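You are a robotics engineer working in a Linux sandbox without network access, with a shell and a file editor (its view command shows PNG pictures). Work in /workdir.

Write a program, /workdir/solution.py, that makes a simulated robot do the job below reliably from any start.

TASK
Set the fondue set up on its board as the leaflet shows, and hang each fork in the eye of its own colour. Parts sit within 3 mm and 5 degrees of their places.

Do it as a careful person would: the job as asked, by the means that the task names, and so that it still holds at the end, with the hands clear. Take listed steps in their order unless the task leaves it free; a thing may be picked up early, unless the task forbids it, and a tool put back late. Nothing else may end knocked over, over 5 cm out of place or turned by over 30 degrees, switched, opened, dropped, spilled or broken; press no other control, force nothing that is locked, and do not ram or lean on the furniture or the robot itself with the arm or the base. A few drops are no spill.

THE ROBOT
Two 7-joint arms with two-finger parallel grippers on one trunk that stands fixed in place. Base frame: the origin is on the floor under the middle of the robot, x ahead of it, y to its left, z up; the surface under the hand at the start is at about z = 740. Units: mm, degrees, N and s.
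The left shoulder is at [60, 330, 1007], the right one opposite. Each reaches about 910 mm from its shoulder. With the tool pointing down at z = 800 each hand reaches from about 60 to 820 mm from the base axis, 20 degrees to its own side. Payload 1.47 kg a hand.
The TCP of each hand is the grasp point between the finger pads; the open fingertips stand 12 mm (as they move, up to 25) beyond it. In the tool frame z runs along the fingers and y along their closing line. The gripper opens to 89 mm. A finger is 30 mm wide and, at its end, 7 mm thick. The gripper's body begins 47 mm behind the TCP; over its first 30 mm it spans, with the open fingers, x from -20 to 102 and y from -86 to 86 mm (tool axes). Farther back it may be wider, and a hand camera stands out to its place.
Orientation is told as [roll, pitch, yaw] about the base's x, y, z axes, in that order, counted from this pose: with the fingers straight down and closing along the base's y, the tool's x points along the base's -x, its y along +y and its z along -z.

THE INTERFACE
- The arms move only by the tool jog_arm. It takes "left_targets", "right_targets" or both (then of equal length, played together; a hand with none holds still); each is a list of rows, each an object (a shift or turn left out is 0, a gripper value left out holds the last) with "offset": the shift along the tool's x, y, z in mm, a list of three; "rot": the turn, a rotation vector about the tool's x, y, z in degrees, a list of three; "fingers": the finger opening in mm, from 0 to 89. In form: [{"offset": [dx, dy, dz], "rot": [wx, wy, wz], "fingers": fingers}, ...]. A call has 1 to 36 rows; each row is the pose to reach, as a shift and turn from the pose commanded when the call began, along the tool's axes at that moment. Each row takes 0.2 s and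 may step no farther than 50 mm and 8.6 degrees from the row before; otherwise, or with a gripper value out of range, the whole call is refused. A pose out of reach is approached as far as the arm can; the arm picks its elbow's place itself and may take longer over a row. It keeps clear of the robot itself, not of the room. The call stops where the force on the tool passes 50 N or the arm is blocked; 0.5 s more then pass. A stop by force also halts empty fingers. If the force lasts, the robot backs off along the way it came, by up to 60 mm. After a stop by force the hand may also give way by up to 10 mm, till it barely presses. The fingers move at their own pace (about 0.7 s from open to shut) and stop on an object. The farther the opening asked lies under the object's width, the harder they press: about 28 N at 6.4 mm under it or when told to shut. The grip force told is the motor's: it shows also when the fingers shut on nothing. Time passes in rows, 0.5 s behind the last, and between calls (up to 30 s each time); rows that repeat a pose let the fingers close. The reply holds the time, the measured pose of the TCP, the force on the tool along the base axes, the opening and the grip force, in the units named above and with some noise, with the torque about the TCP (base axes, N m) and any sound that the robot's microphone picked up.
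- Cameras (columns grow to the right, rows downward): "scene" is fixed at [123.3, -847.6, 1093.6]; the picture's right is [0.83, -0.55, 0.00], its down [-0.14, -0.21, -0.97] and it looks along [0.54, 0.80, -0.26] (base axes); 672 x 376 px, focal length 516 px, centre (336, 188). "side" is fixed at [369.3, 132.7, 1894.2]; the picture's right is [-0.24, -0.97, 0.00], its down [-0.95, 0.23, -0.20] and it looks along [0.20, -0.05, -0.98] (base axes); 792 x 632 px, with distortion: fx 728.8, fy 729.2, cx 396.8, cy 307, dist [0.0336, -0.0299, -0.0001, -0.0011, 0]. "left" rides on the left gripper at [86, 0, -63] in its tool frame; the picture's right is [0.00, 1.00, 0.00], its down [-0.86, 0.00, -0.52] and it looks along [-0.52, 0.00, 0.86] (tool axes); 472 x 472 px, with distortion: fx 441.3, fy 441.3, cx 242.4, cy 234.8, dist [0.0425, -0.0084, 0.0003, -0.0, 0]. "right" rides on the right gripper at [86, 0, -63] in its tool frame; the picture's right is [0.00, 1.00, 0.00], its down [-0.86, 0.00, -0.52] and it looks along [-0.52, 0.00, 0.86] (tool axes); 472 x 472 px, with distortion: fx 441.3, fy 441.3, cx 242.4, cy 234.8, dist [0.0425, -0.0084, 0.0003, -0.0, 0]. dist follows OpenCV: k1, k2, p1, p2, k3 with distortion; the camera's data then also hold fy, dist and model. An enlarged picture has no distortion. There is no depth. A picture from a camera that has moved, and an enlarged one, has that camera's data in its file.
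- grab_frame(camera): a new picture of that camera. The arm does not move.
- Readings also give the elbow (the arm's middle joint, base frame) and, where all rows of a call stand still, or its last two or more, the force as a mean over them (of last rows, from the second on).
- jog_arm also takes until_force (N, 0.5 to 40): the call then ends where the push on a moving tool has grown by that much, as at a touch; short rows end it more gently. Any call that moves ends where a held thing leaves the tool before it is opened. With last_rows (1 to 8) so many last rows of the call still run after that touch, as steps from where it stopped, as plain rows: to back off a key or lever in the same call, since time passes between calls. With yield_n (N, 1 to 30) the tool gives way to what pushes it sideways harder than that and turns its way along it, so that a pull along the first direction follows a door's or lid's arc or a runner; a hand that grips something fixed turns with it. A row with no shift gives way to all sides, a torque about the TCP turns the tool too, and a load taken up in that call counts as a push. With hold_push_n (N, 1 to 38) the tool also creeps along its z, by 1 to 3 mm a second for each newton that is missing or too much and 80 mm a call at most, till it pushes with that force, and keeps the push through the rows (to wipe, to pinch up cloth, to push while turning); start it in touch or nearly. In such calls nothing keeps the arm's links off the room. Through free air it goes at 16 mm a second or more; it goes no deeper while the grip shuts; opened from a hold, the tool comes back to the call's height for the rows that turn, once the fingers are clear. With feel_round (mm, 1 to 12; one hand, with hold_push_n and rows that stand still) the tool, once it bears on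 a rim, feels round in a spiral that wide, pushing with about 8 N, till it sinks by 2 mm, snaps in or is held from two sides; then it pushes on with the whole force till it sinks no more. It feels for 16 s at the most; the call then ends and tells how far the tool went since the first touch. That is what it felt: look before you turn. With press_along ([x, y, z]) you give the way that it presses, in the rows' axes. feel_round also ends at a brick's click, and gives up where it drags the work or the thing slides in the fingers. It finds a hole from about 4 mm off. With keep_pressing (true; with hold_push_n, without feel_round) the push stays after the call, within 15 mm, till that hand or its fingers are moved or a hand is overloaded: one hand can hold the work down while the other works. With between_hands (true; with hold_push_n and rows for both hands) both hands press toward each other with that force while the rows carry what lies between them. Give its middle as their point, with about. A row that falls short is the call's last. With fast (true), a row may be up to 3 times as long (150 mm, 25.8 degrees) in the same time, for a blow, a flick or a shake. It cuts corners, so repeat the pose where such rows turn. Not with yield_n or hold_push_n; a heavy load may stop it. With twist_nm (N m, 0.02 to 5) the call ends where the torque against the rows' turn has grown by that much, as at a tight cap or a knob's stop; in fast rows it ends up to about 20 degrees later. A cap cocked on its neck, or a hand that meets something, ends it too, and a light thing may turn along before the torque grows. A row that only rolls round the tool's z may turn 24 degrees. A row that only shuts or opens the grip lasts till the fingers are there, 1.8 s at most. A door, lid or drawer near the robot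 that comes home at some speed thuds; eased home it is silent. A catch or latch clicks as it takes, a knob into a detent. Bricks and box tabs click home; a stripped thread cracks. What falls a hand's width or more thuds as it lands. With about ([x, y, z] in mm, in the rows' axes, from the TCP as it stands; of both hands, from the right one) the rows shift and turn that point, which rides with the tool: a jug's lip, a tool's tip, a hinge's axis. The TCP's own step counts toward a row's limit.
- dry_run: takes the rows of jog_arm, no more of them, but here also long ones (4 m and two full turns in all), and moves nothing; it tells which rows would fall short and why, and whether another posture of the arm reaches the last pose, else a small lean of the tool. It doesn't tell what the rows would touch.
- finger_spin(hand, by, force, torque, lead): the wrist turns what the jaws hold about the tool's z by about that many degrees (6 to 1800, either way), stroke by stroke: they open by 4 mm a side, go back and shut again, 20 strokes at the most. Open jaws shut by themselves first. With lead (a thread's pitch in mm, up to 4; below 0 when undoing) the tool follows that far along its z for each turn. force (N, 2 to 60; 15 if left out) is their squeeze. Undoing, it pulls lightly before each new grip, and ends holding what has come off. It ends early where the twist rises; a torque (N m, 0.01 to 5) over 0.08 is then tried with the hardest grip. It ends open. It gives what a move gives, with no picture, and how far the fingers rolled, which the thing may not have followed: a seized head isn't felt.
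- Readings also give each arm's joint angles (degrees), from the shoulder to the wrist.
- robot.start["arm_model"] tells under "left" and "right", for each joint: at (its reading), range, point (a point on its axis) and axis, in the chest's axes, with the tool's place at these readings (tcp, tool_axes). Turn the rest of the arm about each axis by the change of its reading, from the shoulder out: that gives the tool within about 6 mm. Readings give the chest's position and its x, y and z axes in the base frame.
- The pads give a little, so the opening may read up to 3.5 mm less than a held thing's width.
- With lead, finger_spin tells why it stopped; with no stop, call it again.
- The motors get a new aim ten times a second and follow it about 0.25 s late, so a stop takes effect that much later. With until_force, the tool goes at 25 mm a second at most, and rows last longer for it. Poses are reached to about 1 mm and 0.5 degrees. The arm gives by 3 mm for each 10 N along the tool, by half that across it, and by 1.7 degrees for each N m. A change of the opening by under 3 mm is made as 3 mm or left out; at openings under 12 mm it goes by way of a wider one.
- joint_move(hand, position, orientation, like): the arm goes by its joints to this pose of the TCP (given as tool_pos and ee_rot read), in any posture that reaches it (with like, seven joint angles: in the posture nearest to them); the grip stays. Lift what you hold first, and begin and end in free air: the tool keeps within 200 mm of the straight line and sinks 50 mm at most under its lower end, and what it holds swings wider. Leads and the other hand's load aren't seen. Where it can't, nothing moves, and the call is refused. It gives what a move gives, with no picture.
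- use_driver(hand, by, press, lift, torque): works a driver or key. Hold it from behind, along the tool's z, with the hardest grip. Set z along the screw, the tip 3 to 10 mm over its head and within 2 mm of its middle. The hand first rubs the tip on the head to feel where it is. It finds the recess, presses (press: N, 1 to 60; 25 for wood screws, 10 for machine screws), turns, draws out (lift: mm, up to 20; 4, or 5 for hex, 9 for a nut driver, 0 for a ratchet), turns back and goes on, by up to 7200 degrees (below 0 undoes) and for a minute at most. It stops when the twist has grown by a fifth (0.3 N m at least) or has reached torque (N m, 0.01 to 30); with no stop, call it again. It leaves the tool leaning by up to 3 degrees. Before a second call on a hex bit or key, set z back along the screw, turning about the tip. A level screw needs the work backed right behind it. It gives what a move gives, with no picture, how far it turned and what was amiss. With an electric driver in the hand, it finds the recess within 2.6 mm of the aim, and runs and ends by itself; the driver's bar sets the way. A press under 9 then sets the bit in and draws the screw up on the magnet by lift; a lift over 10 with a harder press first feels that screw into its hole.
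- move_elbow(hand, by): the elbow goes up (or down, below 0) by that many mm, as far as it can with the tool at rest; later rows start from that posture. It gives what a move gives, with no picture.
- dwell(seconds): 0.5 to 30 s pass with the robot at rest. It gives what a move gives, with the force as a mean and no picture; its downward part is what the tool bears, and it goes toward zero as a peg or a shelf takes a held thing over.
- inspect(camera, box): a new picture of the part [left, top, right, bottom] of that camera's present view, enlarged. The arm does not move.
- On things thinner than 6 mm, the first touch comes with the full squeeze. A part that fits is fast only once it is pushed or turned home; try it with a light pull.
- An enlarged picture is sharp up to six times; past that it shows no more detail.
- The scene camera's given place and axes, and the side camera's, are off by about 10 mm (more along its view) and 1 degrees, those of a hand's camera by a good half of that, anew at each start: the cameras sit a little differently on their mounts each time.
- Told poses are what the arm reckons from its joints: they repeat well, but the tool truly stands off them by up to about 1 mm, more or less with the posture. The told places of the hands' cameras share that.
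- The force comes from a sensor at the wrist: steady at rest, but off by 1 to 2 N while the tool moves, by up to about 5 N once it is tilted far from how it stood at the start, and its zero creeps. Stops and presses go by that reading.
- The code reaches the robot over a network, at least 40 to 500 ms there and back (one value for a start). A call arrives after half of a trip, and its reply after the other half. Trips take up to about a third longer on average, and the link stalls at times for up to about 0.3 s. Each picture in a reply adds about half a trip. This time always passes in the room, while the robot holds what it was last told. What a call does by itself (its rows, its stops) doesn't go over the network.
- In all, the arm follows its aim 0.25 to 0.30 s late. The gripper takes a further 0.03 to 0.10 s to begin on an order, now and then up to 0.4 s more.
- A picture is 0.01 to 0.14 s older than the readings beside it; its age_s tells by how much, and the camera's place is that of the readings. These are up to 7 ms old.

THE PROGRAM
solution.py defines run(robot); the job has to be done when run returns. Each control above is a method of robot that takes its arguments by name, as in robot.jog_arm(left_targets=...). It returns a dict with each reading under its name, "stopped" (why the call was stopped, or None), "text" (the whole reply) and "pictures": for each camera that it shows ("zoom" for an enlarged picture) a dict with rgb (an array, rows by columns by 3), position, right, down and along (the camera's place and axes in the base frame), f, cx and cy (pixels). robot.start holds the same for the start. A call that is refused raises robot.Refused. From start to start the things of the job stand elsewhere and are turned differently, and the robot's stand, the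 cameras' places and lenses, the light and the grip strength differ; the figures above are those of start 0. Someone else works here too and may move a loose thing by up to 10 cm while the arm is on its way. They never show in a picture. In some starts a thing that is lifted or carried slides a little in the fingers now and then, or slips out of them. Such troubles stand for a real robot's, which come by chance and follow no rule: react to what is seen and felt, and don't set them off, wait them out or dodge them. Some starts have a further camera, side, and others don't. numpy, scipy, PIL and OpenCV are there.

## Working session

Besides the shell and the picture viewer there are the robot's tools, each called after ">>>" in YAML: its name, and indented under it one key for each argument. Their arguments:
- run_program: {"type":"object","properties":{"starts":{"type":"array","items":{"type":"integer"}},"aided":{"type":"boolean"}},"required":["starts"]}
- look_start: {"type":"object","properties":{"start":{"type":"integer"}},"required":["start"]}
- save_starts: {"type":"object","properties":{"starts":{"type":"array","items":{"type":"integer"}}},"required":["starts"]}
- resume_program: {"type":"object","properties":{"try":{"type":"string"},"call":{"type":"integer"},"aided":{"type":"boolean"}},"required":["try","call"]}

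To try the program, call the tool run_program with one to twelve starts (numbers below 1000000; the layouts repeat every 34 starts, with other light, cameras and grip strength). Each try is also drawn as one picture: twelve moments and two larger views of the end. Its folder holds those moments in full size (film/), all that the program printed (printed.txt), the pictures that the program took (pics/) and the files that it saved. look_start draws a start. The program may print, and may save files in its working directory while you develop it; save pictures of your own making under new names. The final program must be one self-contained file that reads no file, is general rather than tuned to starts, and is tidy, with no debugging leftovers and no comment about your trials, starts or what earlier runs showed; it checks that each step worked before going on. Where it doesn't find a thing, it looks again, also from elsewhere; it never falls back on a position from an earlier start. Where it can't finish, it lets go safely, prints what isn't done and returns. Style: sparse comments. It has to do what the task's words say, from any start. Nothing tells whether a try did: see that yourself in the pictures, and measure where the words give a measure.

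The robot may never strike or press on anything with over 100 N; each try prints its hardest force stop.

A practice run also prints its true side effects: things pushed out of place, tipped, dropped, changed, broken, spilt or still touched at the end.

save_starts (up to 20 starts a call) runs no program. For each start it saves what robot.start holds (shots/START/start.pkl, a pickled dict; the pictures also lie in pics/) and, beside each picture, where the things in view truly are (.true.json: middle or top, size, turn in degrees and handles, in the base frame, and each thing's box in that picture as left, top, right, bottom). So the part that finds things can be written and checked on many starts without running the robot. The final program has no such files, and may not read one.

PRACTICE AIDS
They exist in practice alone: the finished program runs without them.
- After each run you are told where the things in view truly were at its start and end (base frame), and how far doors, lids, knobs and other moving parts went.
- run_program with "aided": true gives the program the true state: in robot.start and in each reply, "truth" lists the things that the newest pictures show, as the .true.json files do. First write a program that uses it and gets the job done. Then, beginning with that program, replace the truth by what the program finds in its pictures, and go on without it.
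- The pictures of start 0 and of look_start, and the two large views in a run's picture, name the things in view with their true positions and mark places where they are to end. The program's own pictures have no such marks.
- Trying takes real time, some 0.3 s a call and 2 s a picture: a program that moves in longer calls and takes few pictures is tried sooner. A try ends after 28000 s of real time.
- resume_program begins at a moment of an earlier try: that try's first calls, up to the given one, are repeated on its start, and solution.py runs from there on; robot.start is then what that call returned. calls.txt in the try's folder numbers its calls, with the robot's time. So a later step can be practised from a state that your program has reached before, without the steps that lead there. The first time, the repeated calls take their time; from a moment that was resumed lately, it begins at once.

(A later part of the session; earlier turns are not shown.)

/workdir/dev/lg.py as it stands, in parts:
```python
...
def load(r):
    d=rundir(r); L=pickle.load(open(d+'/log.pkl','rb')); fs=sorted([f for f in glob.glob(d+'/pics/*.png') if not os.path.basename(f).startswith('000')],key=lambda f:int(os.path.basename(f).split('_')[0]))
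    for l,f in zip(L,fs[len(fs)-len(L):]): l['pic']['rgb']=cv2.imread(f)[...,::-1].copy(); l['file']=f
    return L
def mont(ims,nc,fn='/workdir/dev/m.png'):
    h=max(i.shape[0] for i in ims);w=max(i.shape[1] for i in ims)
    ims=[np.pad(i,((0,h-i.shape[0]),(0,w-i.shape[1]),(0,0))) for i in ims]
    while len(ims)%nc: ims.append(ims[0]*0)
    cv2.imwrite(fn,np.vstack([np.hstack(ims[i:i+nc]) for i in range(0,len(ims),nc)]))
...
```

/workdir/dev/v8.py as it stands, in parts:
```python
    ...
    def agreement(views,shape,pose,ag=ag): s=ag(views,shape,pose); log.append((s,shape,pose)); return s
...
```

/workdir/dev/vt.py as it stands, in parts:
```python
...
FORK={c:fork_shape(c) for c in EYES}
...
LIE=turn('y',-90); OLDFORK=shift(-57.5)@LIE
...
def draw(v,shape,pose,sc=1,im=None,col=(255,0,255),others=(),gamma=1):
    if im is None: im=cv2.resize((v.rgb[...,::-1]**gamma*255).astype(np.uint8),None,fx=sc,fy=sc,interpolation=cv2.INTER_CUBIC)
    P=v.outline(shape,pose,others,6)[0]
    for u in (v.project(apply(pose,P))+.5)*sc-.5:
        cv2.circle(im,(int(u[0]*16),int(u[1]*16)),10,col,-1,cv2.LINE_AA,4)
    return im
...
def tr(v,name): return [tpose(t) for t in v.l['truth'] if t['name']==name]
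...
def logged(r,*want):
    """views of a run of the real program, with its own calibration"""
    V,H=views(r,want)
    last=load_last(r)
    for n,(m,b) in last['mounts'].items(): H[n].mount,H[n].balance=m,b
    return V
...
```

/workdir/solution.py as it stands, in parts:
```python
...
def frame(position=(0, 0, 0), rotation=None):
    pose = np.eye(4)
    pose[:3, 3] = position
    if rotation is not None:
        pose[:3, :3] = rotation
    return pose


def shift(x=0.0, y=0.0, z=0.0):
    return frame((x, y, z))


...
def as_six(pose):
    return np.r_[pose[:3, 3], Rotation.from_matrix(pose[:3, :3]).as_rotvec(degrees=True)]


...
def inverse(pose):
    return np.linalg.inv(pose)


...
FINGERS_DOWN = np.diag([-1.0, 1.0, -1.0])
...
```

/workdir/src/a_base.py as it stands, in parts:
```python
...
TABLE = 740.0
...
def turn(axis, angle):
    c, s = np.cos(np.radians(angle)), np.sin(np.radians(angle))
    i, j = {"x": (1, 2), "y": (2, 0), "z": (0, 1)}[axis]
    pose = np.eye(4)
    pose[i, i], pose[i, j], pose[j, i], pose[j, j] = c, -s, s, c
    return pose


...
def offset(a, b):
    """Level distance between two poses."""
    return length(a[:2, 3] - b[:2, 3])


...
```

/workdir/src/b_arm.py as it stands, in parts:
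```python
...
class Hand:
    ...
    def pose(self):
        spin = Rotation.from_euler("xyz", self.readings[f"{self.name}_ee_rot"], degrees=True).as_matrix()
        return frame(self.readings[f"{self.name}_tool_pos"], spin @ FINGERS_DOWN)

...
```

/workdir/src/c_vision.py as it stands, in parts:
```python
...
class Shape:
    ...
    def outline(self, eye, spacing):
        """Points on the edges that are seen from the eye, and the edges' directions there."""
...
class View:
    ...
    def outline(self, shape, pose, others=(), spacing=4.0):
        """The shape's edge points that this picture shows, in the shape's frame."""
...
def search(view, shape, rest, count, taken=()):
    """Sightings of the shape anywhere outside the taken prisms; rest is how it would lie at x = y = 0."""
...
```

View /workdir/dev/m.png

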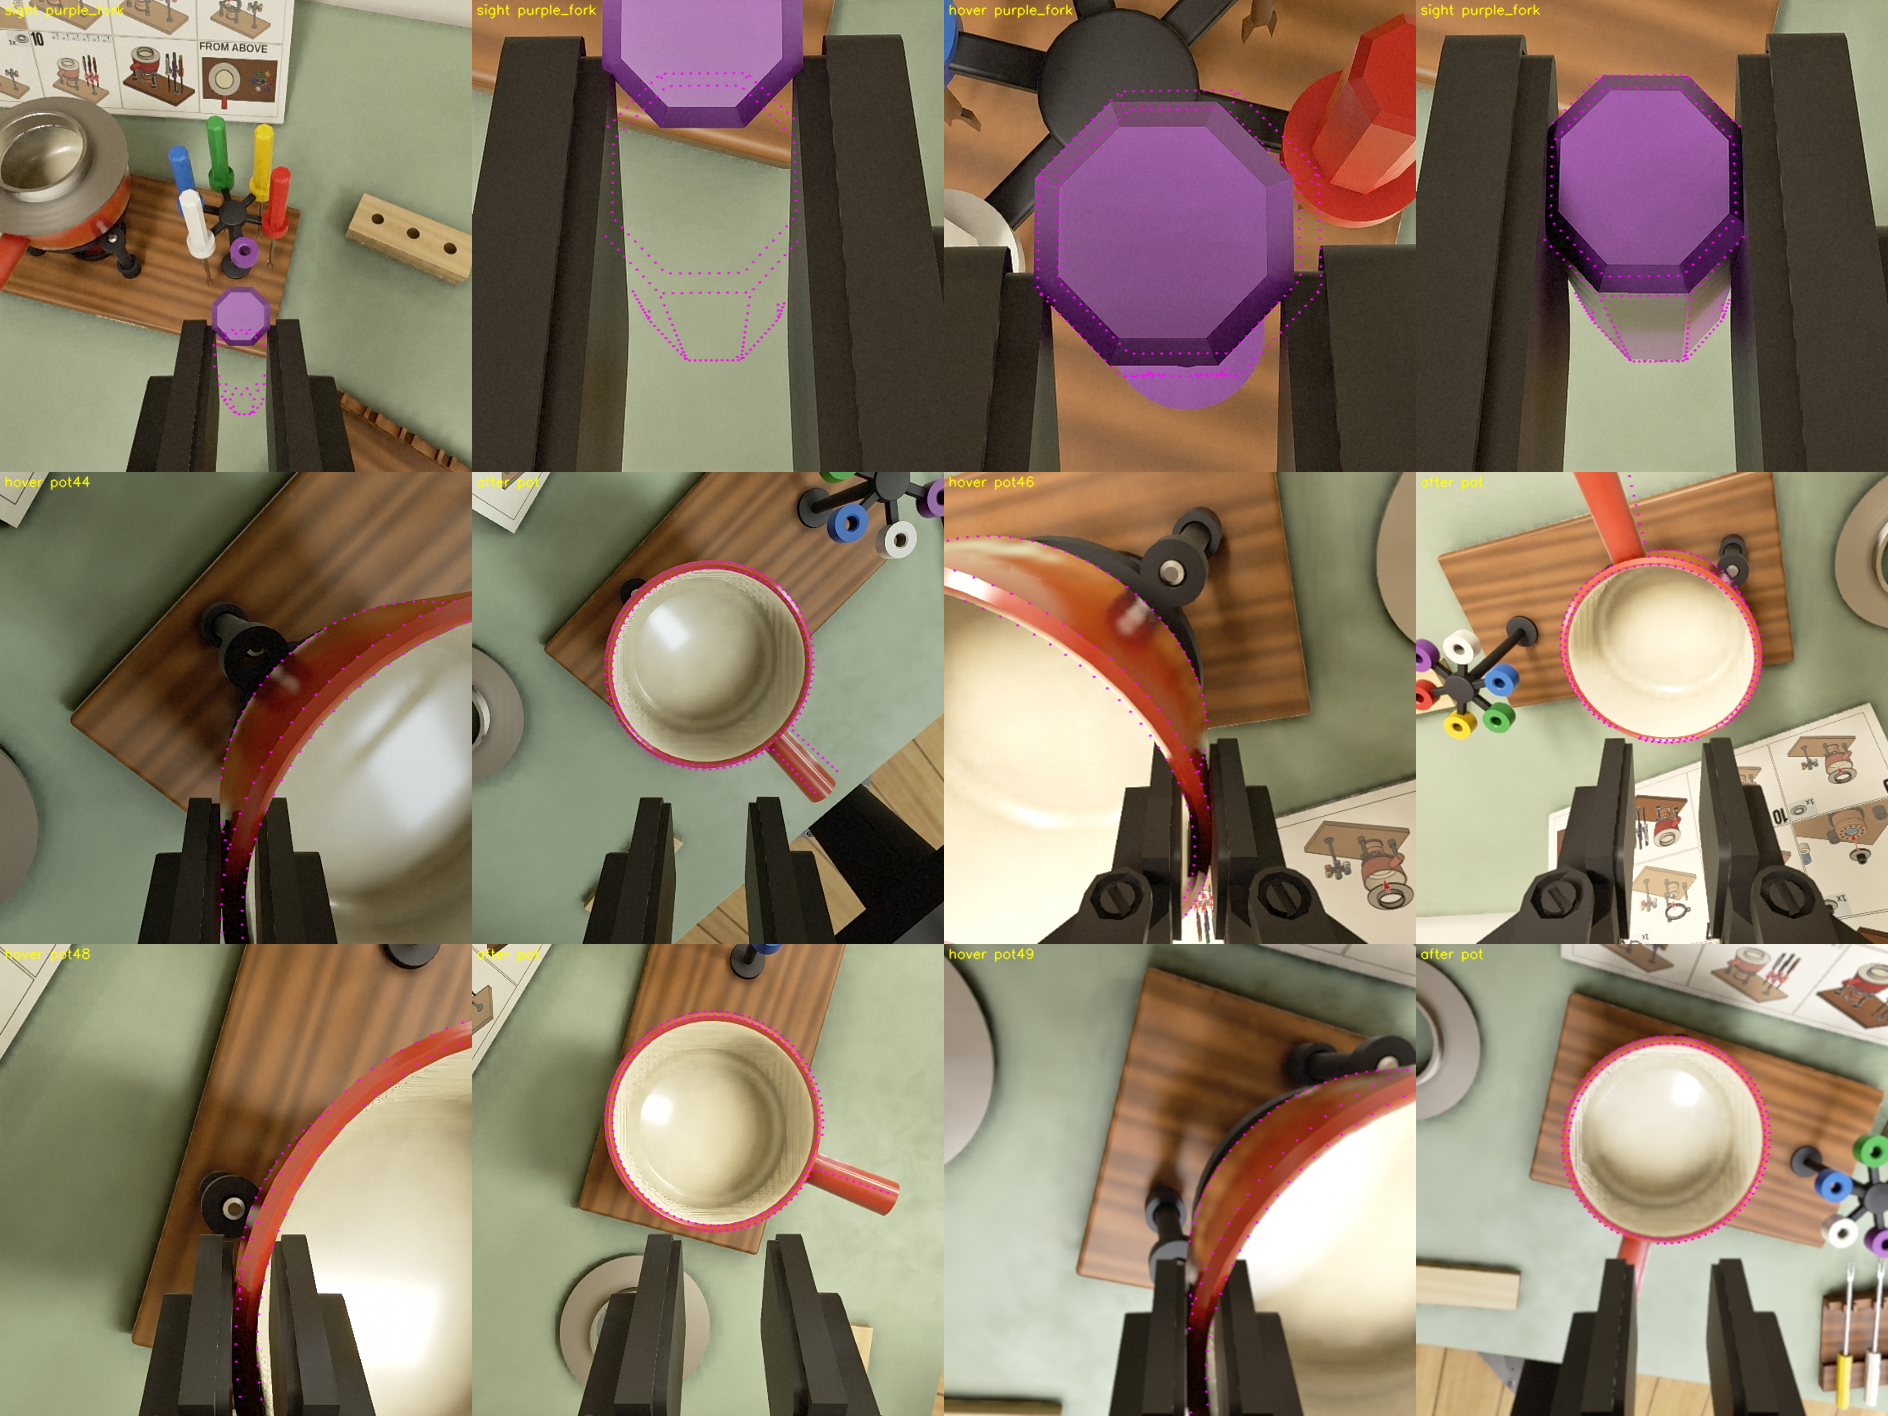

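```bash
cd /workdir; grep -n "fork" runs/014_start51/out.txt | cut -c1-170 | grep -v verify | head -30; sed -n '384,400p' runs/014_start51/calls.txt; grep -n "green fork" -B2 -A3 runs/014_start44/out.txt | cut -c1-150 | head -12; cd dev; cat > s4.py <<'E'
from vt import *
L=load('/workdir/runs/014_start51')
st=pickle.load(open('/workdir/shots/17/start.pkl','rb'))
for i,l in enumerate(L):
    if 'white' in l['tag']: print(i,l['tag'],l['call'],l['hand'],l['read']['left_tool_pos'],l['read']['left_ee_rot'],l['read']['left_joint angles'],l['read']['left_elbow'],l['extra']['things']['white fork'][0][:3,3] if l['extra']['things']['white fork'][0] is not None else None)
print(st['arm_model']['left']['range'])
E
python s4.py | head -8; python s4.py | tail -1; cat t7.py
```

```text
85:[254 524s] green fork right tilt 30 margin 23
90:[267 549s]   SETBACK look green_fork in transfer: slip 
91:[273 560s]   found green fork [ 391.1 -352.9  761. ] err[-0.7 -0.9  0. ] 
92:[273 560s] green fork right tilt 30 margin 20
100:[301 614s] yellow fork right tilt 34 margin 22
108:[334 672s] blue fork right tilt 30 margin 22
116:[358 720s] red fork right tilt 30 margin 18
123:[383 765s]   SETBACK hover red_fork in lower: it slipped out 
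125:[391 780s]   found red fork sits  
126:[391 780s] white fork left tilt 30 margin 30
128:[396 789s]   SETBACK look white_fork in pick: the left hand fell short by 8 mm and 0 degree 
129:[402 799s]   found white fork [ 377. -219.  761.] err[ 0.1 -1.   0. ] 
130:[402 799s] white fork left tilt 30 margin 30
132:[407 808s]   SETBACK look white_fork in pick: the left hand fell short by 7 mm and 0 degree 
133:[413 819s]   found white fork [ 376.5 -219.2  761. ] err[-0.4 -1.2  0. ] 
134:[413 819s] white fork left tilt 30 margin 30
136:[419 830s]   SETBACK look white_fork in pick: the left hand fell short by 9 mm and 0 degree 
137:[425 840s]   found white fork [ 376.6 -218.8  761. ] err[-0.3 -0.8  0. ] 
138:[425 840s] white fork left tilt 30 margin 30
140:[431 851s]   SETBACK look white_fork in pick: the left hand fell short by 10 mm and 0 degre 
141:[437 861s]   found white fork [ 376.7 -218.8  761. ] err[-0.2 -0.8  0. ] 
142:[437 861s] white fork left tilt 30 margin 30
144:[443 872s]   SETBACK look white_fork in pick: the left hand fell short by 10 mm and 0 degre 
145:[449 882s]   found white fork [ 376.1 -219.   761. ] err[-0.9 -0.9  0. ] 
146:[449 882s] white fork left tilt 30 margin 30
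148:[455 893s]   SETBACK look white_fork in pick: the left hand fell short by 10 mm and 0 degre 
149:[461 904s]   found white fork [ 376.  -218.8  761. ] err[-0.9 -0.8  0. ] 
150:[461 904s] white fork left tilt 30 margin 30
152:[467 915s]   SETBACK look white_fork in pick: the left hand fell short by 10 mm and 0 degre 
153:[468 918s] purple fork left tilt 30 margin 24
384 786.9 s jog_arm
385 787.3 s grab_frame
386 789.1 s jog_arm
387 792.3 s jog_arm
388 794.2 s joint_move
389 796.3 s joint_move
390 797.8 s jog_arm
391 799.4 s jog_arm
392 799.7 s grab_frame
393 803.3 s joint_move
394 804.8 s jog_arm
395 806.3 s jog_arm
396 806.7 s grab_frame
397 808.5 s jog_arm
398 811.6 s jog_arm
399 813.6 s joint_move
400 815.6 s joint_move
83-[254 448s]   lower 0.7 [-0.4  0.2  0. ]
84-[257 451s]   verify splash guard True 0.83/1.00 0.78/1.00 0.78/1.00 [ 1.1  0.8 -0. ] err[-0.7 -0.5  1. ]
85:[257 451s] green fork right tilt 34 margin 14
86-[268 463s]   SETBACK look green_fork in pick: joint_move was refused: it found no way there 
87:[273 471s]   found green fork [ 437.9 -422.7  761. ] err[0.4 0.4 0. ] 
88:[273 471s] green fork right tilt 38 margin 11
89-[278 480s]   confirm 0.79/1.00 err[0.3 1.1 0. ]
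90-[280 482s]   confirm 0.75/1.00 err[0.3 1.5 0. ]
91-[283 488s]   picked gap 12.8 force 22.0
--
93-[299 503s]   sight 0.59/1.00 0.40/1.00 0.80/1.00 held moved [-0.   0.  -0.1  0.  -0.  -0. ]  board [-0.5  0.4] -0.3 err[-1.1  0.3 -0. ]
94-[303 518s]   lower -0.0 [ 0.  -0.4  0.7]
99 look white_fork 395 left [313.5, -226.7, 910.0] [-0.2, -30.0, 6.9] [54.2, 29.7, 26.1, 93.2, -47.9, 65.2, -73.0] [149.9, 165.9, 1238.1] [ 376.88 -218.99  761.  ]
100 find white_fork 402 left [279.8, -156.2, 958.9] [-0.1, 33.2, 114.3] [38.0, -4.3, 28.1, 137.2, 6.0, 13.5, -4.4] [64.2, 296.0, 1303.1] None
101 look white_fork 406 left [313.6, -227.0, 910.2] [0.0, -30.0, 6.7] [52.6, 30.3, 28.4, 92.8, -49.1, 66.2, -72.7] [153.9, 166.1, 1237.1] [ 377.01 -218.99  761.  ]
102 find white_fork 413 left [280.5, -155.3, 959.2] [0.0, 32.8, 114.3] [33.0, -4.7, 33.1, 137.0, 8.2, 14.2, -6.3] [61.1, 294.9, 1303.0] None
103 look white_fork 418 left [312.9, -226.5, 910.0] [0.1, -30.1, 6.7] [47.2, 32.2, 35.8, 92.5, -53.0, 68.8, -70.9] [168.0, 167.9, 1231.9] [ 376.55 -219.18  761.  ]
104 find white_fork 425 left [280.1, -155.5, 958.9] [0.1, 33.1, 114.4] [26.4, -5.0, 39.9, 137.1, 10.2, 13.9, -7.7] [58.0, 292.9, 1301.8] None
105 look white_fork 430 left [313.5, -226.3, 910.2] [0.0, -29.8, 6.8] [42.5, 34.1, 42.3, 92.3, -56.3, 70.9, -69.5] [180.9, 170.9, 1228.0] [ 376.59 -218.81  761.  ]
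106 find white_fork 437 left [280.3, -156.1, 958.8] [0.3, 33.0, 114.6] [17.2, -5.6, 49.3, 136.7, 13.8, 14.3, -10.3] [52.9, 290.0, 1302.1] None
[[-175.0, 175.0], [-116.0, 118.0], [-175.0, 175.0], [-3.0, 181.0], [-175.0, 175.0], [-95.0, 178.0], [-175.0, 175.0]]
from vt import *
from kin1 import layout
from v8 import tname
import pickle
class Rb: pass
def make(i):
    r=Rb(); r.start=pickle.load(open(f'/workdir/shots/{i}/start.pkl','rb')); J=Job(r); D=layout(i); J.board=tpose(D['fondue board'][0]); J.things=fondue_set(J.board); J.surveyed=True
    # leaflet from the fixed cameras
    vs=[]
    for c in ('side','scene'):
        if c in r.start['pictures']:
            h=FH('x'); h.gap=89; p=r.start['pictures'][c]; R=np.transpose([p[k] for k in('right','down','along')]); h.pose=frame(p['position'],Rotation.from_matrix(R).as_matrix())@inverse(CAMERA)
            v=View(p,h); v.maps[h.mount.tobytes()]=np.full((400,400),1e4,np.float32); u=v.project(apply(J.board,[(x,y,0) for x in range(-350,200,20) for y in(-130,-150,-170,-200)])); m=np.median(sample(v.rgb,u),0); h.balance=np.float32(np.array([.86,1,.72])*m[1]/m); vs.append(v)
    J.find_leaflet(vs[:1])
    F={c:tpose(D[c+' fondue fork'][0]) for c in EYES if c+' fondue fork' in D}; F['purple']=between(F['red'],F['green'],[.5])[0]
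    legs=[tpose(t) for t in D['stove leg']]
    for t in J.things:
        t.looks=t.kind.rests[0][1]
        t.pose=F[t.name.split()[0]] if 'fork' in t.name else legs.pop() if 'leg' in t.name else tpose(D[tname(t.name)][0])
        if 'leg' in t.name: t.holder=[prism(t.pose,TABLE+25,28)]
        if 'ring' in t.name: t.holder=[prism(t.pose,TABLE+12,half=(58,19))]
    return J
if __name__=='__main__':
  for i in eval(sys.argv[1]):
    J=make(i); out=[]; t0=time.time()
    for t in J.things:
        k=t.kind; n=t.name.split()[0 if k.lies else -1][:3]
        if k.lies:
            p=J.plan_lift(t); q=p and J.plan_stand(p.hand,t,p.choice[0])
            out.append(n+(':NONE' if p is None else ':%s%.0f,%.0f'%(p.hand.name[0],p.margin,q.margin)))
        else:
            p=J.plan_upright(t,J.board@t.place,k.period)
            if p is None:
                try:
                    p=J.plan_stopover(t); t.pose=at_height(p.choice[1][-1],TABLE); n+='(STOP %s%.0f)'%(p.hand.name[0],p.margin); p=J.plan_upright(t,J.board@t.place,k.period)
                except Setback: n+='(NOSTOP)'
            out.append(n+(':NONE' if p is None else ':%s%.0f/%.0f'%(p.hand.name[0],180-lean_of(p.choice[0]),p.margin)))
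        t.pose=None; t.sits=t.place
    print(i,(J.leaflet[:2,3]-(J.board@shift(-100))[:2,3]).round(),'%.0f'%yaw_of(J.leaflet),' '.join(out),'%.0fs'%(time.time()-t0),flush=True)
```

```bash
cd /workdir/dev; cat > s5.py <<'E'
from vt import *
L=load('/workdir/runs/014_start51'); l=L[99]
rd=l['read']; tool=frame(rd['left_tool_pos'],Rotation.from_euler('xyz',rd['left_ee_rot'],degrees=True).as_matrix()@FINGERS_DOWN)
g=l['extra']['things']['white fork'][0]@l['extra']['grip']
rows=[as_six(inverse(tool)@p) for p in (g@shift(z=-70),g@shift(z=-42),g,shift(z=50)@g,shift(z=170)@g)]
print(rd['right_joint angles'],rd['right_elbow'],rd['right_tool_pos'])
src='''
def run(robot):
    rows=%r
    print(robot.start['left_tool_pos'])
    for n in (1,3,5):
        print(robot.dry_run(left_targets=rows[:n])['text'])
    r=rows[0]
    print(robot.jog_arm(left_targets=[{'offset':[x*s for x in r['offset']]} for s in (.3,.6,1,1,1)])['text'])
'''%[{'offset':r[:3].round(2).tolist(),'rot':r[3:].round(2).tolist()} for r in rows]
open('/workdir/solution.py','w').write(src); print(src)
E
python s5.py
```

```text
[-39.4, -32.0, -2.6, 130.2, 2.5, 72.5, -22.3] [-26.9, -262.0, 1283.0] [329.6, -559.9, 1079.7]

def run(robot):
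    rows=[{'offset': [35.15, 0.37, 60.79], 'rot': [-0.15, 0.0, 0.09]}, {'offset': [35.15, 0.44, 88.79], 'rot': [-0.15, 0.0, 0.09]}, {'offset': [35.15, 0.55, 130.79], 'rot': [-0.15, 0.0, 0.09]}, {'offset': [10.15, 0.4, 87.49], 'rot': [-0.15, 0.0, 0.09]}, {'offset': [-49.85, 0.04, -16.44], 'rot': [-0.15, 0.0, 0.09]}]
    print(robot.start['left_tool_pos'])
    for n in (1,3,5):
        print(robot.dry_run(left_targets=rows[:n])['text'])
    r=rows[0]
    print(robot.jog_arm(left_targets=[{'offset':[x*s for x in r['offset']]} for s in (.3,.6,1,1,1)])['text'])
```

>>> resume_program:
  try: "runs/014_start51"
  call: 385
  aided: true

```text
start 51: the program ran to its end; ended at 785 s after 4 calls; force stops 0; side effects: none; picture: runs/015_start51/film.png
truly, at the start (base frame, mm): fondue board middle [579.0, 37.0, 812.0], turned -90.0 degrees; stove leg middle [671.0, -190.0, 785.0], turned -96.0 degrees; stove leg middle [667.0, -230.0, 785.0], turned -96.0 degrees; stove leg middle [663.0, -270.0, 785.0], turned -96.0 degrees; burner bowl middle [338.0, 103.0, 753.0], turned -71.0 degrees; fuel tin middle [447.0, 136.0, 756.0], turned -169.0 degrees; burner cover middle [434.0, 42.0, 747.0], turned 112.0 degrees; burner snuffer middle [505.0, -437.0, 752.0], turned -87.0 degrees; stove ring middle [405.0, 274.0, 756.0], turned -89.0 degrees; fondue pot middle [671.0, 535.0, 775.0], turned 97.0 degrees; splash guard middle [592.0, 291.0, 753.0], turned -89.0 degrees; red fondue fork middle [443.0, -279.0, 761.0], turned -83.0 degrees; yellow fondue fork middle [430.0, -178.0, 761.0], turned -83.0 degrees; green fondue fork middle [451.0, -346.0, 761.0], turned -83.0 degrees; blue fondue fork middle [438.0, -245.0, 761.0], turned -83.0 degrees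; white fondue fork middle [434.0, -211.0, 761.0], turned -83.0 degrees
truly, at the end (base frame, mm): fondue board middle [579.0, 37.0, 812.0], turned -90.0 degrees; stove leg middle [547.0, 153.0, 800.0], turned -64.0 degrees; stove leg middle [641.0, 100.0, 800.0], turned -99.0 degrees; stove leg middle [548.0, 46.0, 800.0], turned -94.0 degrees; burner bowl middle [579.0, 100.0, 773.0], turned -56.0 degrees; fuel tin middle [579.0, 99.0, 780.0], turned -165.0 degrees; burner cover middle [579.0, 99.0, 793.0], turned 125.0 degrees; burner snuffer middle [579.0, 100.0, 806.0], turned -34.0 degrees; stove ring middle [589.0, 99.0, 834.0], turned -90.0 degrees; fondue pot middle [548.0, 101.0, 864.0], turned -93.0 degrees; splash guard middle [579.0, 99.0, 901.0], turned -109.0 degrees; red fondue fork middle [580.0, -99.0, 862.0], turned 99.0 degrees; yellow fondue fork middle [611.0, -80.0, 862.0], turned 129.0 degrees; green fondue fork middle [611.0, -44.0, 862.0], turned 132.0 degrees; blue fondue fork middle [579.0, -27.0, 977.0], turned -75.0 degrees; white fondue fork middle [434.0, -211.0, 761.0], turned -83.0 degrees
[313.9, -227.0, 910.1]
every row is in reach
every row is in reach
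every row is in reach
time_s: 784.3
left_tool_pos: [313.5, -226.6, 844.0]
left_ee_rot: [-0.2, -29.9, 6.9]
left_contact_force: [-0.3, 0.2, -0.5]
left_moment: [-0.03, -0.06, -0.02]
left_finger_gap: 21.6
left_finger_force: 0.0
left_joint angles: [55.2, 35.0, 23.9, 95.6, -52.3, 59.5, -67.5]
left_elbow: [161.1, 148.0, 1219.1]
left hand out of reach, approached as far as the arm can: row 3 (row 3: the arm would meet the other arm; short by 3.0 mm and 0.0 degrees)
right_tool_pos: [330.1, -560.1, 1080.0]
right_ee_rot: [0.0, 9.9, 159.9]
right_contact_force: [0.7, 0.0, 0.0]
right_moment: [0.0, 0.1, 0.01]
right_finger_gap: 10.8
right_finger_force: 0.1
right_joint angles: [-39.3, -31.9, -2.6, 130.1, 2.3, 72.5, -22.0]
right_elbow: [-27.1, -261.8, 1283.9]
left joints allow a turn about the tool's z of: [30.0, -250.0]
chest position: [0.0, 0.1, 1007.1]
chest axes: [[1.0, 0.0, 0.0], [0.0, 1.0, 0.0], [0.0, 0.0, 1.0]]
```

```bash
cd /workdir/dev; cat v8.py; cat > s6.py <<'E'
from vt import *
ims=[]
for r,c in ((46,'green'),(51,'blue')):
    V=logged('/workdir/runs/014_start%d'%r,'survey')
    T=[p for v in V for p in tr(v,c+' fondue fork')][0]; sh=FORK[c]; rest=shift(z=TABLE+21)@LIE
    for i,v in enumerate(V):
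        for s in search(v,sh,rest,2):
            if offset(s.pose,T)<20: print(r,i,'rev' if s.pose[:3,2]@T[:3,2]<0 else 'ok ','%.2f %.2f %.2f'%(s.edges,s.paint,s.share),'agree %.2f'%agreement(V,sh,s.pose),(s.pose-T)[:3,3]); 
    R=T@turn('x',180)
    print('true',agreement(V,sh,T),'rev',agreement(V,sh,R))
    for v in V:
        if v.outline(sh,T)[2]>.3: ims.append(draw(v,sh,T,1))
mont(ims,4)
E
python s6.py
```

```text
from vt import *
import vt
TN={'snuffer':'burner snuffer','pot':'fondue pot'}
def tname(n): return TN.get(n,'stove leg' if 'leg' in n else n.replace(' fork',' fondue fork'))
def room(r,V):
    J=Job.__new__(Job); J.surveyed=False; J.things=[]; J.parked=set(); J.board=[T for v in V for T in tr(v,'fondue board')][0]; return J
if __name__=='__main__':
  ims=[]
  for r in RUNS:
    V=ready(r,'survey'); J=room(r,V); t0=time.time(); J.find_leaflet(V); t1=time.time(); J.things=fondue_set(J.board)
    ag=vt.agreement; log=[]
    def agreement(views,shape,pose,ag=ag): s=ag(views,shape,pose); log.append((s,shape,pose)); return s
    vt.agreement=agreement; J.identify(V,J.things); vt.agreement=ag
    print(r,'%.1f %.1f'%(t1-t0,time.time()-t1),'leaflet',J.leaflet[:2,3],round(yaw_of(J.leaflet)),'%.2f'%paint_score(V,J.leaflet[None],LEAFLET)[0]); out=[]
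    for t in J.things:
        T=[T for v in V for T in tr(v,tname(t.name))]
        if t.pose is None: out.append(t.name+' MISSING'); continue
        sc=[s for s,sh,p in log if p is t.pose][0]; same=[u.pose for u in J.things if u.kind is t.kind and u.pose is not None]
        alt=max([s for s,sh,p in log if sh is t.looks and all(offset(p,u)>15 or (t.kind.shape.reach and abs(wrap(apart(p,u)[1],t.kind.shape.period))>20) for u in same) and room_gaps(at_height(p,TABLE)[None,:3,3],0,J.fixtures())[0]>8]+[0])
        out.append('%s %.2f/%.2f d%.1f'%(t.name.split()[-1 if 'fork' not in t.name else 0],sc,alt,min([offset(t.pose,U) for U in T]+[99]))+(' a%.0f'%wrap(apart(t.pose,T[0])[1],t.kind.shape.period) if T and t.kind.shape.reach else '')+(' slat %.0f'%wrap(np.degrees(t.holder[0][2])-yaw_of(T[0]),180) if t.holder and 'ring' in t.name else ''))
    print('   ',' | '.join(out))
    for v in (V[2],V[6]):
        im=(v.rgb[...,::-1]*255).astype(np.uint8).copy(); P=v.project(apply(J.leaflet,[(150,210,260),(0,210,0),(0,-210,0),(150,-210,260)])); 
        c=[(0,y,0) for y in np.linspace(-210,210,30)]+[(z*LEAFLET_LEAN,y,z) for y in(-210,210) for z in range(0,260,10)]
        for u in v.project(apply(J.leaflet,c)): cv2.circle(im,(int(u[0]),int(u[1])),2,(255,0,255),-1)
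        ims.append(cv2.resize(im,None,fx=.55,fy=.55,interpolation=cv2.INTER_AREA))
  mont(ims,8)
46 4 ok  0.83 0.70 1.00 agree 0.76 [-0.29  0.58  0.  ]
46 4 rev 0.64 0.83 1.00 agree 0.78 [-0.48 -0.29  0.  ]
true 0.7906287358238511 rev 0.7312243262077758
51 7 ok  0.81 1.00 0.92 agree 0.89 [ 0.99 -0.64 -0.  ]
51 7 rev 0.79 1.00 0.62 agree 0.90 [ 0.14 -0.72 -0.  ]
true 0.8713969801830045 rev 0.8813176142000954
```

View /workdir/dev/m.png

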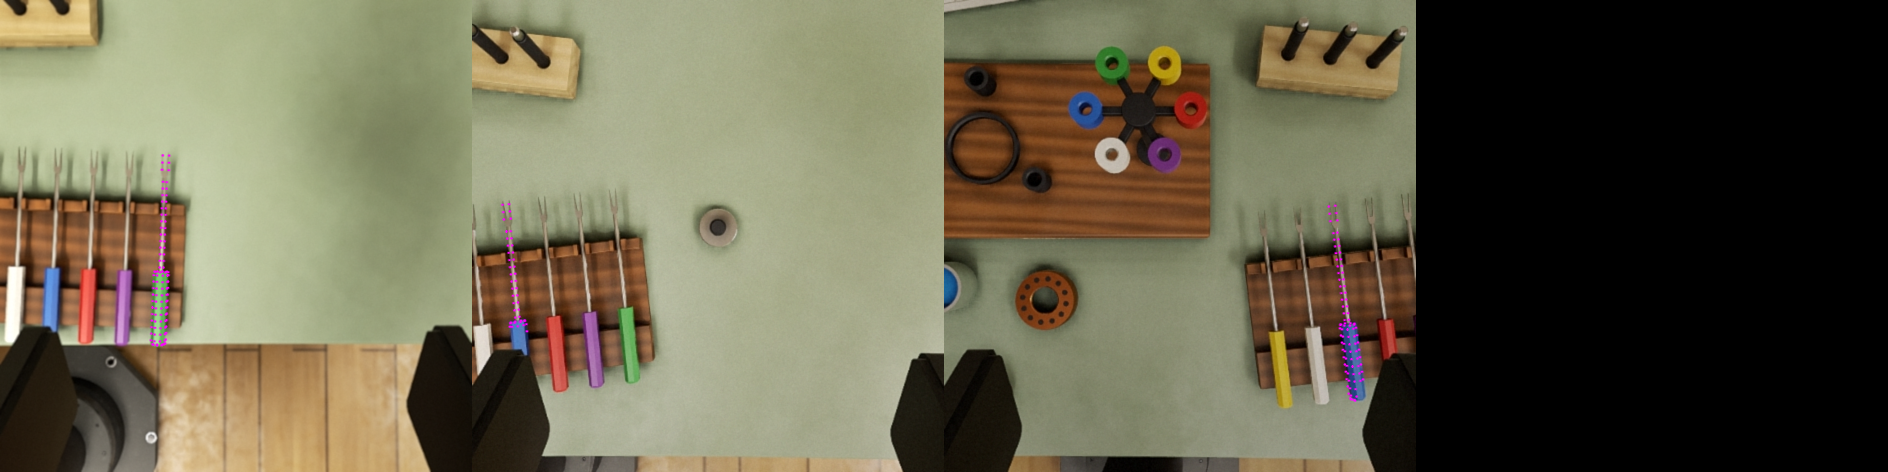

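```bash
cd /workdir; for n in "burner bowl" "fuel tin" "burner cover" "snuffer" "stove ring" "pot" "splash guard"; do echo "== $n"; grep -h "verify $n True" runs/01[24]*/out.txt | sed 's/.*True [0-9./]* [0-9./]* //' | tr '\n' ';' | sed 's/  */ /g'; echo; done; grep -h "snuffer" -A7 runs/014_start45/out.txt | head -9| cut -c1-170; grep -h "^.* snuffer [lr]" runs/01[24]*/out.txt
```

```text
== burner bowl
0.80/0.70 [0.3 0.2 0. ] err[ 1. 0. -0.];0.81/0.83 [0. 0.3 0. ] err[ 0.2 -0.4 0. ];0.77/0.87 [-0.6 -0.1 0. ] err[-0.7 -0.9 -0. ];0.81/0.88 [0.6 0. 0. ] err[-0. -0.5 0. ];0.91/1.00 [-0.3 0.2 0. ] err[ 0.7 1.3 -0. ];0.90/0.86 [ 0.1 -0.4 0. ] err[-0.9 -0.9 -0. ];0.78/0.90 [-0.1 0. 0. ] err[0.7 0.2 0. ];0.86/0.90 [0.2 0.6 0. ] err[ 0.2 -0.4 0. ];0.80/0.83 [-0.3 0.2 0. ] err[-0.3 -1.4 -0. ];
== fuel tin
0.91/1.00 [0.9 0.5 0. ] err[ 0.3 0.4 -0. ];0.96/1.00 [-0.5 1.1 0. ] err[1. 0. 0.];0.95/1.00 [-0.1 -0.2 0. ] err[-0.8 -0.4 -0. ];0.96/1.00 [ 0.8 -0.2 0. ] err[-0.2 0.3 0. ];0.87/0.77 [0.2 0.7 0. ] err[ 0.2 0.8 -0. ];0.97/1.00 [ 0.4 -0.2 0. ] err[-0.7 -0.2 -0. ];0.94/1.00 [0.4 0.9 0. ] err[ 0.5 -0.4 0. ];0.98/1.00 [0.8 0.9 0. ] err[-0.5 -0.1 -0. ];0.94/1.00 [0.2 0.5 0. ] err[ 0.1 -0.8 -0. ];
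== burner cover
0.94/0.64 [ 0.3 -0. 0. ] err[ 0.8 0.1 -0. ];0.96/0.73 [-0.2 0.6 0. ] err[ 0.5 -0.2 0. ];0.91/0.94 [-0.1 -0.2 0. ] err[-0.8 -0.4 -0. ];0.92/0.85 [ 0.5 -0.4 0. ] err[-0.4 -0.4 0. ];0.95/0.63 [0.3 0.5 0. ] err[ 0. 0.7 -0. ];0.93/0.99 [ 0.6 -0.5 0. ] err[-1. -0.4 -0. ];0.95/0.81 [0.9 0.9 0. ] err[0.5 0. 0. ];0.94/0.85 [0.6 0.9 0. ] err[-0.5 0.2 -0. ];0.94/0.84 [ 0.1 -0.2 0. ] err[-0.7 -0.7 -0. ];
== snuffer
0.87/1.00 [-0.1 0.9 0. ] err[ 0.7 -0.5 -0. ];0.83/0.79 [-0.9 1.2 0. ] err[ 0.1 -0.5 0. ];0.85/0.96 [-0.3 0.8 0. ] err[-0.8 -0.1 -0. ];0.77/0.55 [-1.7 -1.3 0. ] err[-0.4 -0.2 0. ];0.80/1.00 [-0.3 -0.1 0. ] err[ 0.3 1.3 -0. ];0.83/0.84 [1.9 0.2 0. ] err[-0.3 -0.7 -0. ];0.87/0.87 [0.2 0.9 0. ] err[ 0.5 -0.2 0. ];0.85/1.00 [0.4 0.6 0. ] err[ 0.2 0.4 -0. ];0.84/0.72 [-0.2 0.3 0. ] err[-0.1 -1.5 -0. ];
== stove ring
0.63/0.87 [-0.3 0.4 0. ] err[ 0.9 0.5 -0. ];0.67/0.93 [0.1 0.2 0. ] err[-0.2 0.1 0. ];0.57/0.85 [-1. -2. 0.] err[-1. -0.6 -5. ];0.65/0.90 [-0.6 0.1 0. ] err[-0.2 -0.1 0. ];0.67/0.87 [0.2 0.4 0. ] err[ 0.6 0.7 -0. ];0.54/0.86 [-0.1 -0.2 0. ] err[-1. -0.7 -0. ];0.61/0.89 [0.1 0.1 0. ] err[ 0.4 -0.4 0. ];0.64/0.89 [-0.2 -0. 0. ] err[-0.7 -0.2 0. ];0.65/0.88 [0.2 0.2 0. ] err[-0.6 -0.8 -0. ];
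== pot
0.82/0.95 [ 0.8 -0.3 0. ] err[ 1.4 0.7 -0. ];0.88/1.00 [-0.7 -0.1 -0. ] err[ 0.8 -0.6 1. ];0.79/1.00 [-0.8 0. 0. ] err[-0.6 -0.2 1. ];0.90/1.00 [-0.8 1.2 0. ] err[0.1 0.5 0. ];0.89/0.99 [-0.1 0.8 0. ] err[1.4 1. 1. ];0.88/0.70 BAD [-0.1 0.3 0. ] lean 0.0 err[-0.3 -0.5 1. ];0.87/0.98 [ 0.4 -0.9 -0. ] err[-1.2 -0.5 1. ];0.85/0.70 BAD [-0.6 -1.6 0. ] lean 0.0 err[-0.4 -0.2 1. ];0.80/0.75 BAD [-0.7 -2.2 -0. ] lean 0.0 err[-0.3 0.3 1. ];0.87/0.65 [-0.4 0.2 -0. ] err[-0.1 0. 1. ];0.87/1.00 [-0.7 -0.9 0. ] err[-0.3 0.1 1. ];0.85/0.91 [-0.2 0.8 -0. ] err[1.4 0.1 1. ];
== splash guard
0.75/1.00 [1. 0.2 0. ] err[0.9 0.6 1. ];0.78/1.00 [-0.2 0.4 -0. ] err[ 0.2 -0.2 1. ];0.78/1.00 [ 1.1 0.8 -0. ] err[-0.7 -0.5 1. ];0.77/1.00 [0.8 0.8 0. ] err[-0.2 0.3 1. ];0.75/1.00 [ 0.5 1.2 -0. ] err[0.7 1.4 1. ];0.76/0.97 [-0.2 2.3 0. ] err[-1.2 0.4 1. ];0.83/1.00 [ 0.3 1.3 -0. ] err[-0.1 -0.3 1. ];0.74/1.00 [-0.2 0.4 0. ] err[0. 1. 1.];0.77/1.00 [-0.2 -0.3 0. ] err[-0.7 -0.4 1. ];
[114 205s] snuffer right tilt 0 margin 30
[120 216s]   confirm 0.82/0.92 err[-0.6 -0.2 -0. ]
[122 218s]   confirm 0.82/0.96 err[-0.6 -0.3 -0. ]
[125 224s]   picked gap 16.1 force 28.1
[128 234s]   sight 0.65/1.00 0.66/1.00 0.75/1.00 held moved [ 0.4  0.   0.2 -0.  -0.   0. ]  board [0.2 0.3] -0.0 err[-0.   0.4  0. ]
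[130 236s]   sight 0.65/1.00 0.66/1.00 0.60/1.00 held moved [ 0. -0.  0. -0. -0.  0.]  board [-0.   0.4] -0.0 err[-0.3  0.5  0. ]
[132 242s]   lower 0.1 [ 0.4 -0.7  1.3]
[135 245s]   verify snuffer True 0.68/1.00 0.77/0.55 0.77/0.55 [-1.7 -1.3  0. ] err[-0.4 -0.2  0. ]
[135 245s] leg 1 right tilt 12 margin 30
[114 191s] snuffer right tilt 24 margin 29
[131 216s] snuffer right tilt 12 margin 30
[116 209s] snuffer right tilt 12 margin 30
[114 205s] snuffer right tilt 0 margin 30
[120 222s] snuffer right tilt 36 margin 30
[131 230s] snuffer right tilt 12 margin 30
[114 225s] snuffer right tilt 24 margin 30
[132 257s] snuffer right tilt 12 margin 30
[113 221s] snuffer right tilt 24 margin 30
[113 233s] snuffer right tilt 12 margin 30
```

```bash
cd /workdir; sed -n 60,68p runs/014_start44/out.txt | cut -c1-180; grep -h "lower" runs/01[24]*/out.txt | awk '{print $4}' | tr '\n' ' '; python - <<'E'
import pickle
L=pickle.load(open('/workdir/runs/014_start44/log.pkl','rb'))
for i,l in enumerate(L):
    if 'ring' in l['tag'] or 'pot' in l['tag']:
        print(i,l['tag'],[(t['centre'],t['foot_top_z'],t['yaw'],t['tilt']) for t in l['truth'] or [] if 'ring' in t['name']])
E
python dev/lg.py runs/014_start44 ":stove_ring" 5 0.8
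```

```text
[197 348s]   verify leg 3 True 0.61/1.00 0.70/1.00 0.70/1.00 [-0.3 -0.4  0. ] err[-1. -1. -0.]
[197 348s] stove ring left tilt 12 margin 23
[203 358s]   confirm 0.49/0.91 err[-1.   0.1  0. ]
[205 361s]   confirm 0.48/0.91 err[-1.4  0.4  0. ]
[208 367s]   picked gap 14.4 force 21.4
[211 373s]   sight 0.42/1.00 0.42/1.00 0.57/1.00 held moved [ 1.7 -0.1  1.4 -0.1  0.  -0.1]  board [0.4 0.7] 0.0 err[0.  0.4 0. ]
[213 376s]   sight 0.37/1.00 0.37/1.00 0.56/1.00 held moved [ 0.  -0.  -0.1  0.1  0.1 -0.1]  board [0.4 1.4] 0.0 err[0.  1.1 0. ]
[215 381s]   lower 1.6 [ 0.1  0.  -1.3]
[218 385s]   verify stove ring True 0.60/1.00 0.47/0.84 0.57/0.85 [-1. -2.  0.] err[-1.  -0.6 -5. ]
1.1 0.7 1.1 0.3 1.4 0.5 hover 1.4 0.4 0.4 0.1 -0.1 0.1 -0.1 0.2 0.1 0.6 0.2 0.5 0.2 hover hover 0.9 0.7 -0.7 0.3 0.1 0.2 -0.2 -2.3 0.1 0.2 1.5 0.5 0.9 0.1 0.8 0.5 1.0 1.6 0.2 0.7 -0.0 -0.4 0.5 -0.5 0.5 0.5 1.2 0.7 1.3 0.1 0.2 hover hover hover hover 0.5 hover hover hover hover hover hover hover hover hover hover hover hover 0.3 1.5 1.0 1.0 -0.7 -0.9 -0.8 -0.8 hover hover hover hover hover -2.3 0.8 0.4 0.6 0.3 0.8 0.1 0.0 0.6 0.1 0.0 2.2 0.1 0.0 -0.2 -0.0 1.9 1.4 1.5 0.3 1.0 0.8 1.2 1.6 0.8 0.9 -0.4 0.0 -0.4 -0.0 0.5 -0.2 0.8 0.4 0.7 0.2 0.5 0.9 0.8 0.7 -1.3 0.3 -0.6 -0.4 -0.3 -0.7 -1.2 -0.5 -1.5 1.2 0.9 1.1 0.4 1.0 0.5 0.9 1.5 3.1 -0.3 0.5 0.0 hover 0.2 0.1 0.3 -0.1 1.0 0.4 0.8 0.2 0.5 0.7 0.9 1.1 -0.4 0.1 -0.4 -0.4 1.6 hover -0.4 53 look stove_ring [([500.0, 214.0, 756.0], [752.0, 760.0], -81.0, 0)]
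54 look stove_ring [([500.0, 214.0, 756.0], [752.0, 760.0], -81.0, 0)]
55 sight stove_ring [([651.0, 7.0, 924.0], [919.0, 929.0], -84.0, 0)]
56 hover stove_ring [([650.0, 8.0, 853.0], [849.0, 857.0], -84.0, 0)]
57 after stove_ring [([649.0, 8.0, 839.0], [827.0, 850.0], -84.0, 6)]
58 look pot [([649.0, 8.0, 839.0], [827.0, 850.0], -84.0, 6)]
59 look pot [([649.0, 8.0, 839.0], [827.0, 850.0], -84.0, 6)]
60 sight pot [([649.0, 8.0, 839.0], [827.0, 850.0], -84.0, 6)]
61 hover pot [([649.0, 8.0, 839.0], [827.0, 850.0], -84.0, 6)]
62 after pot [([651.0, 7.0, 834.0], [829.0, 838.0], -86.0, 0)]
111
```

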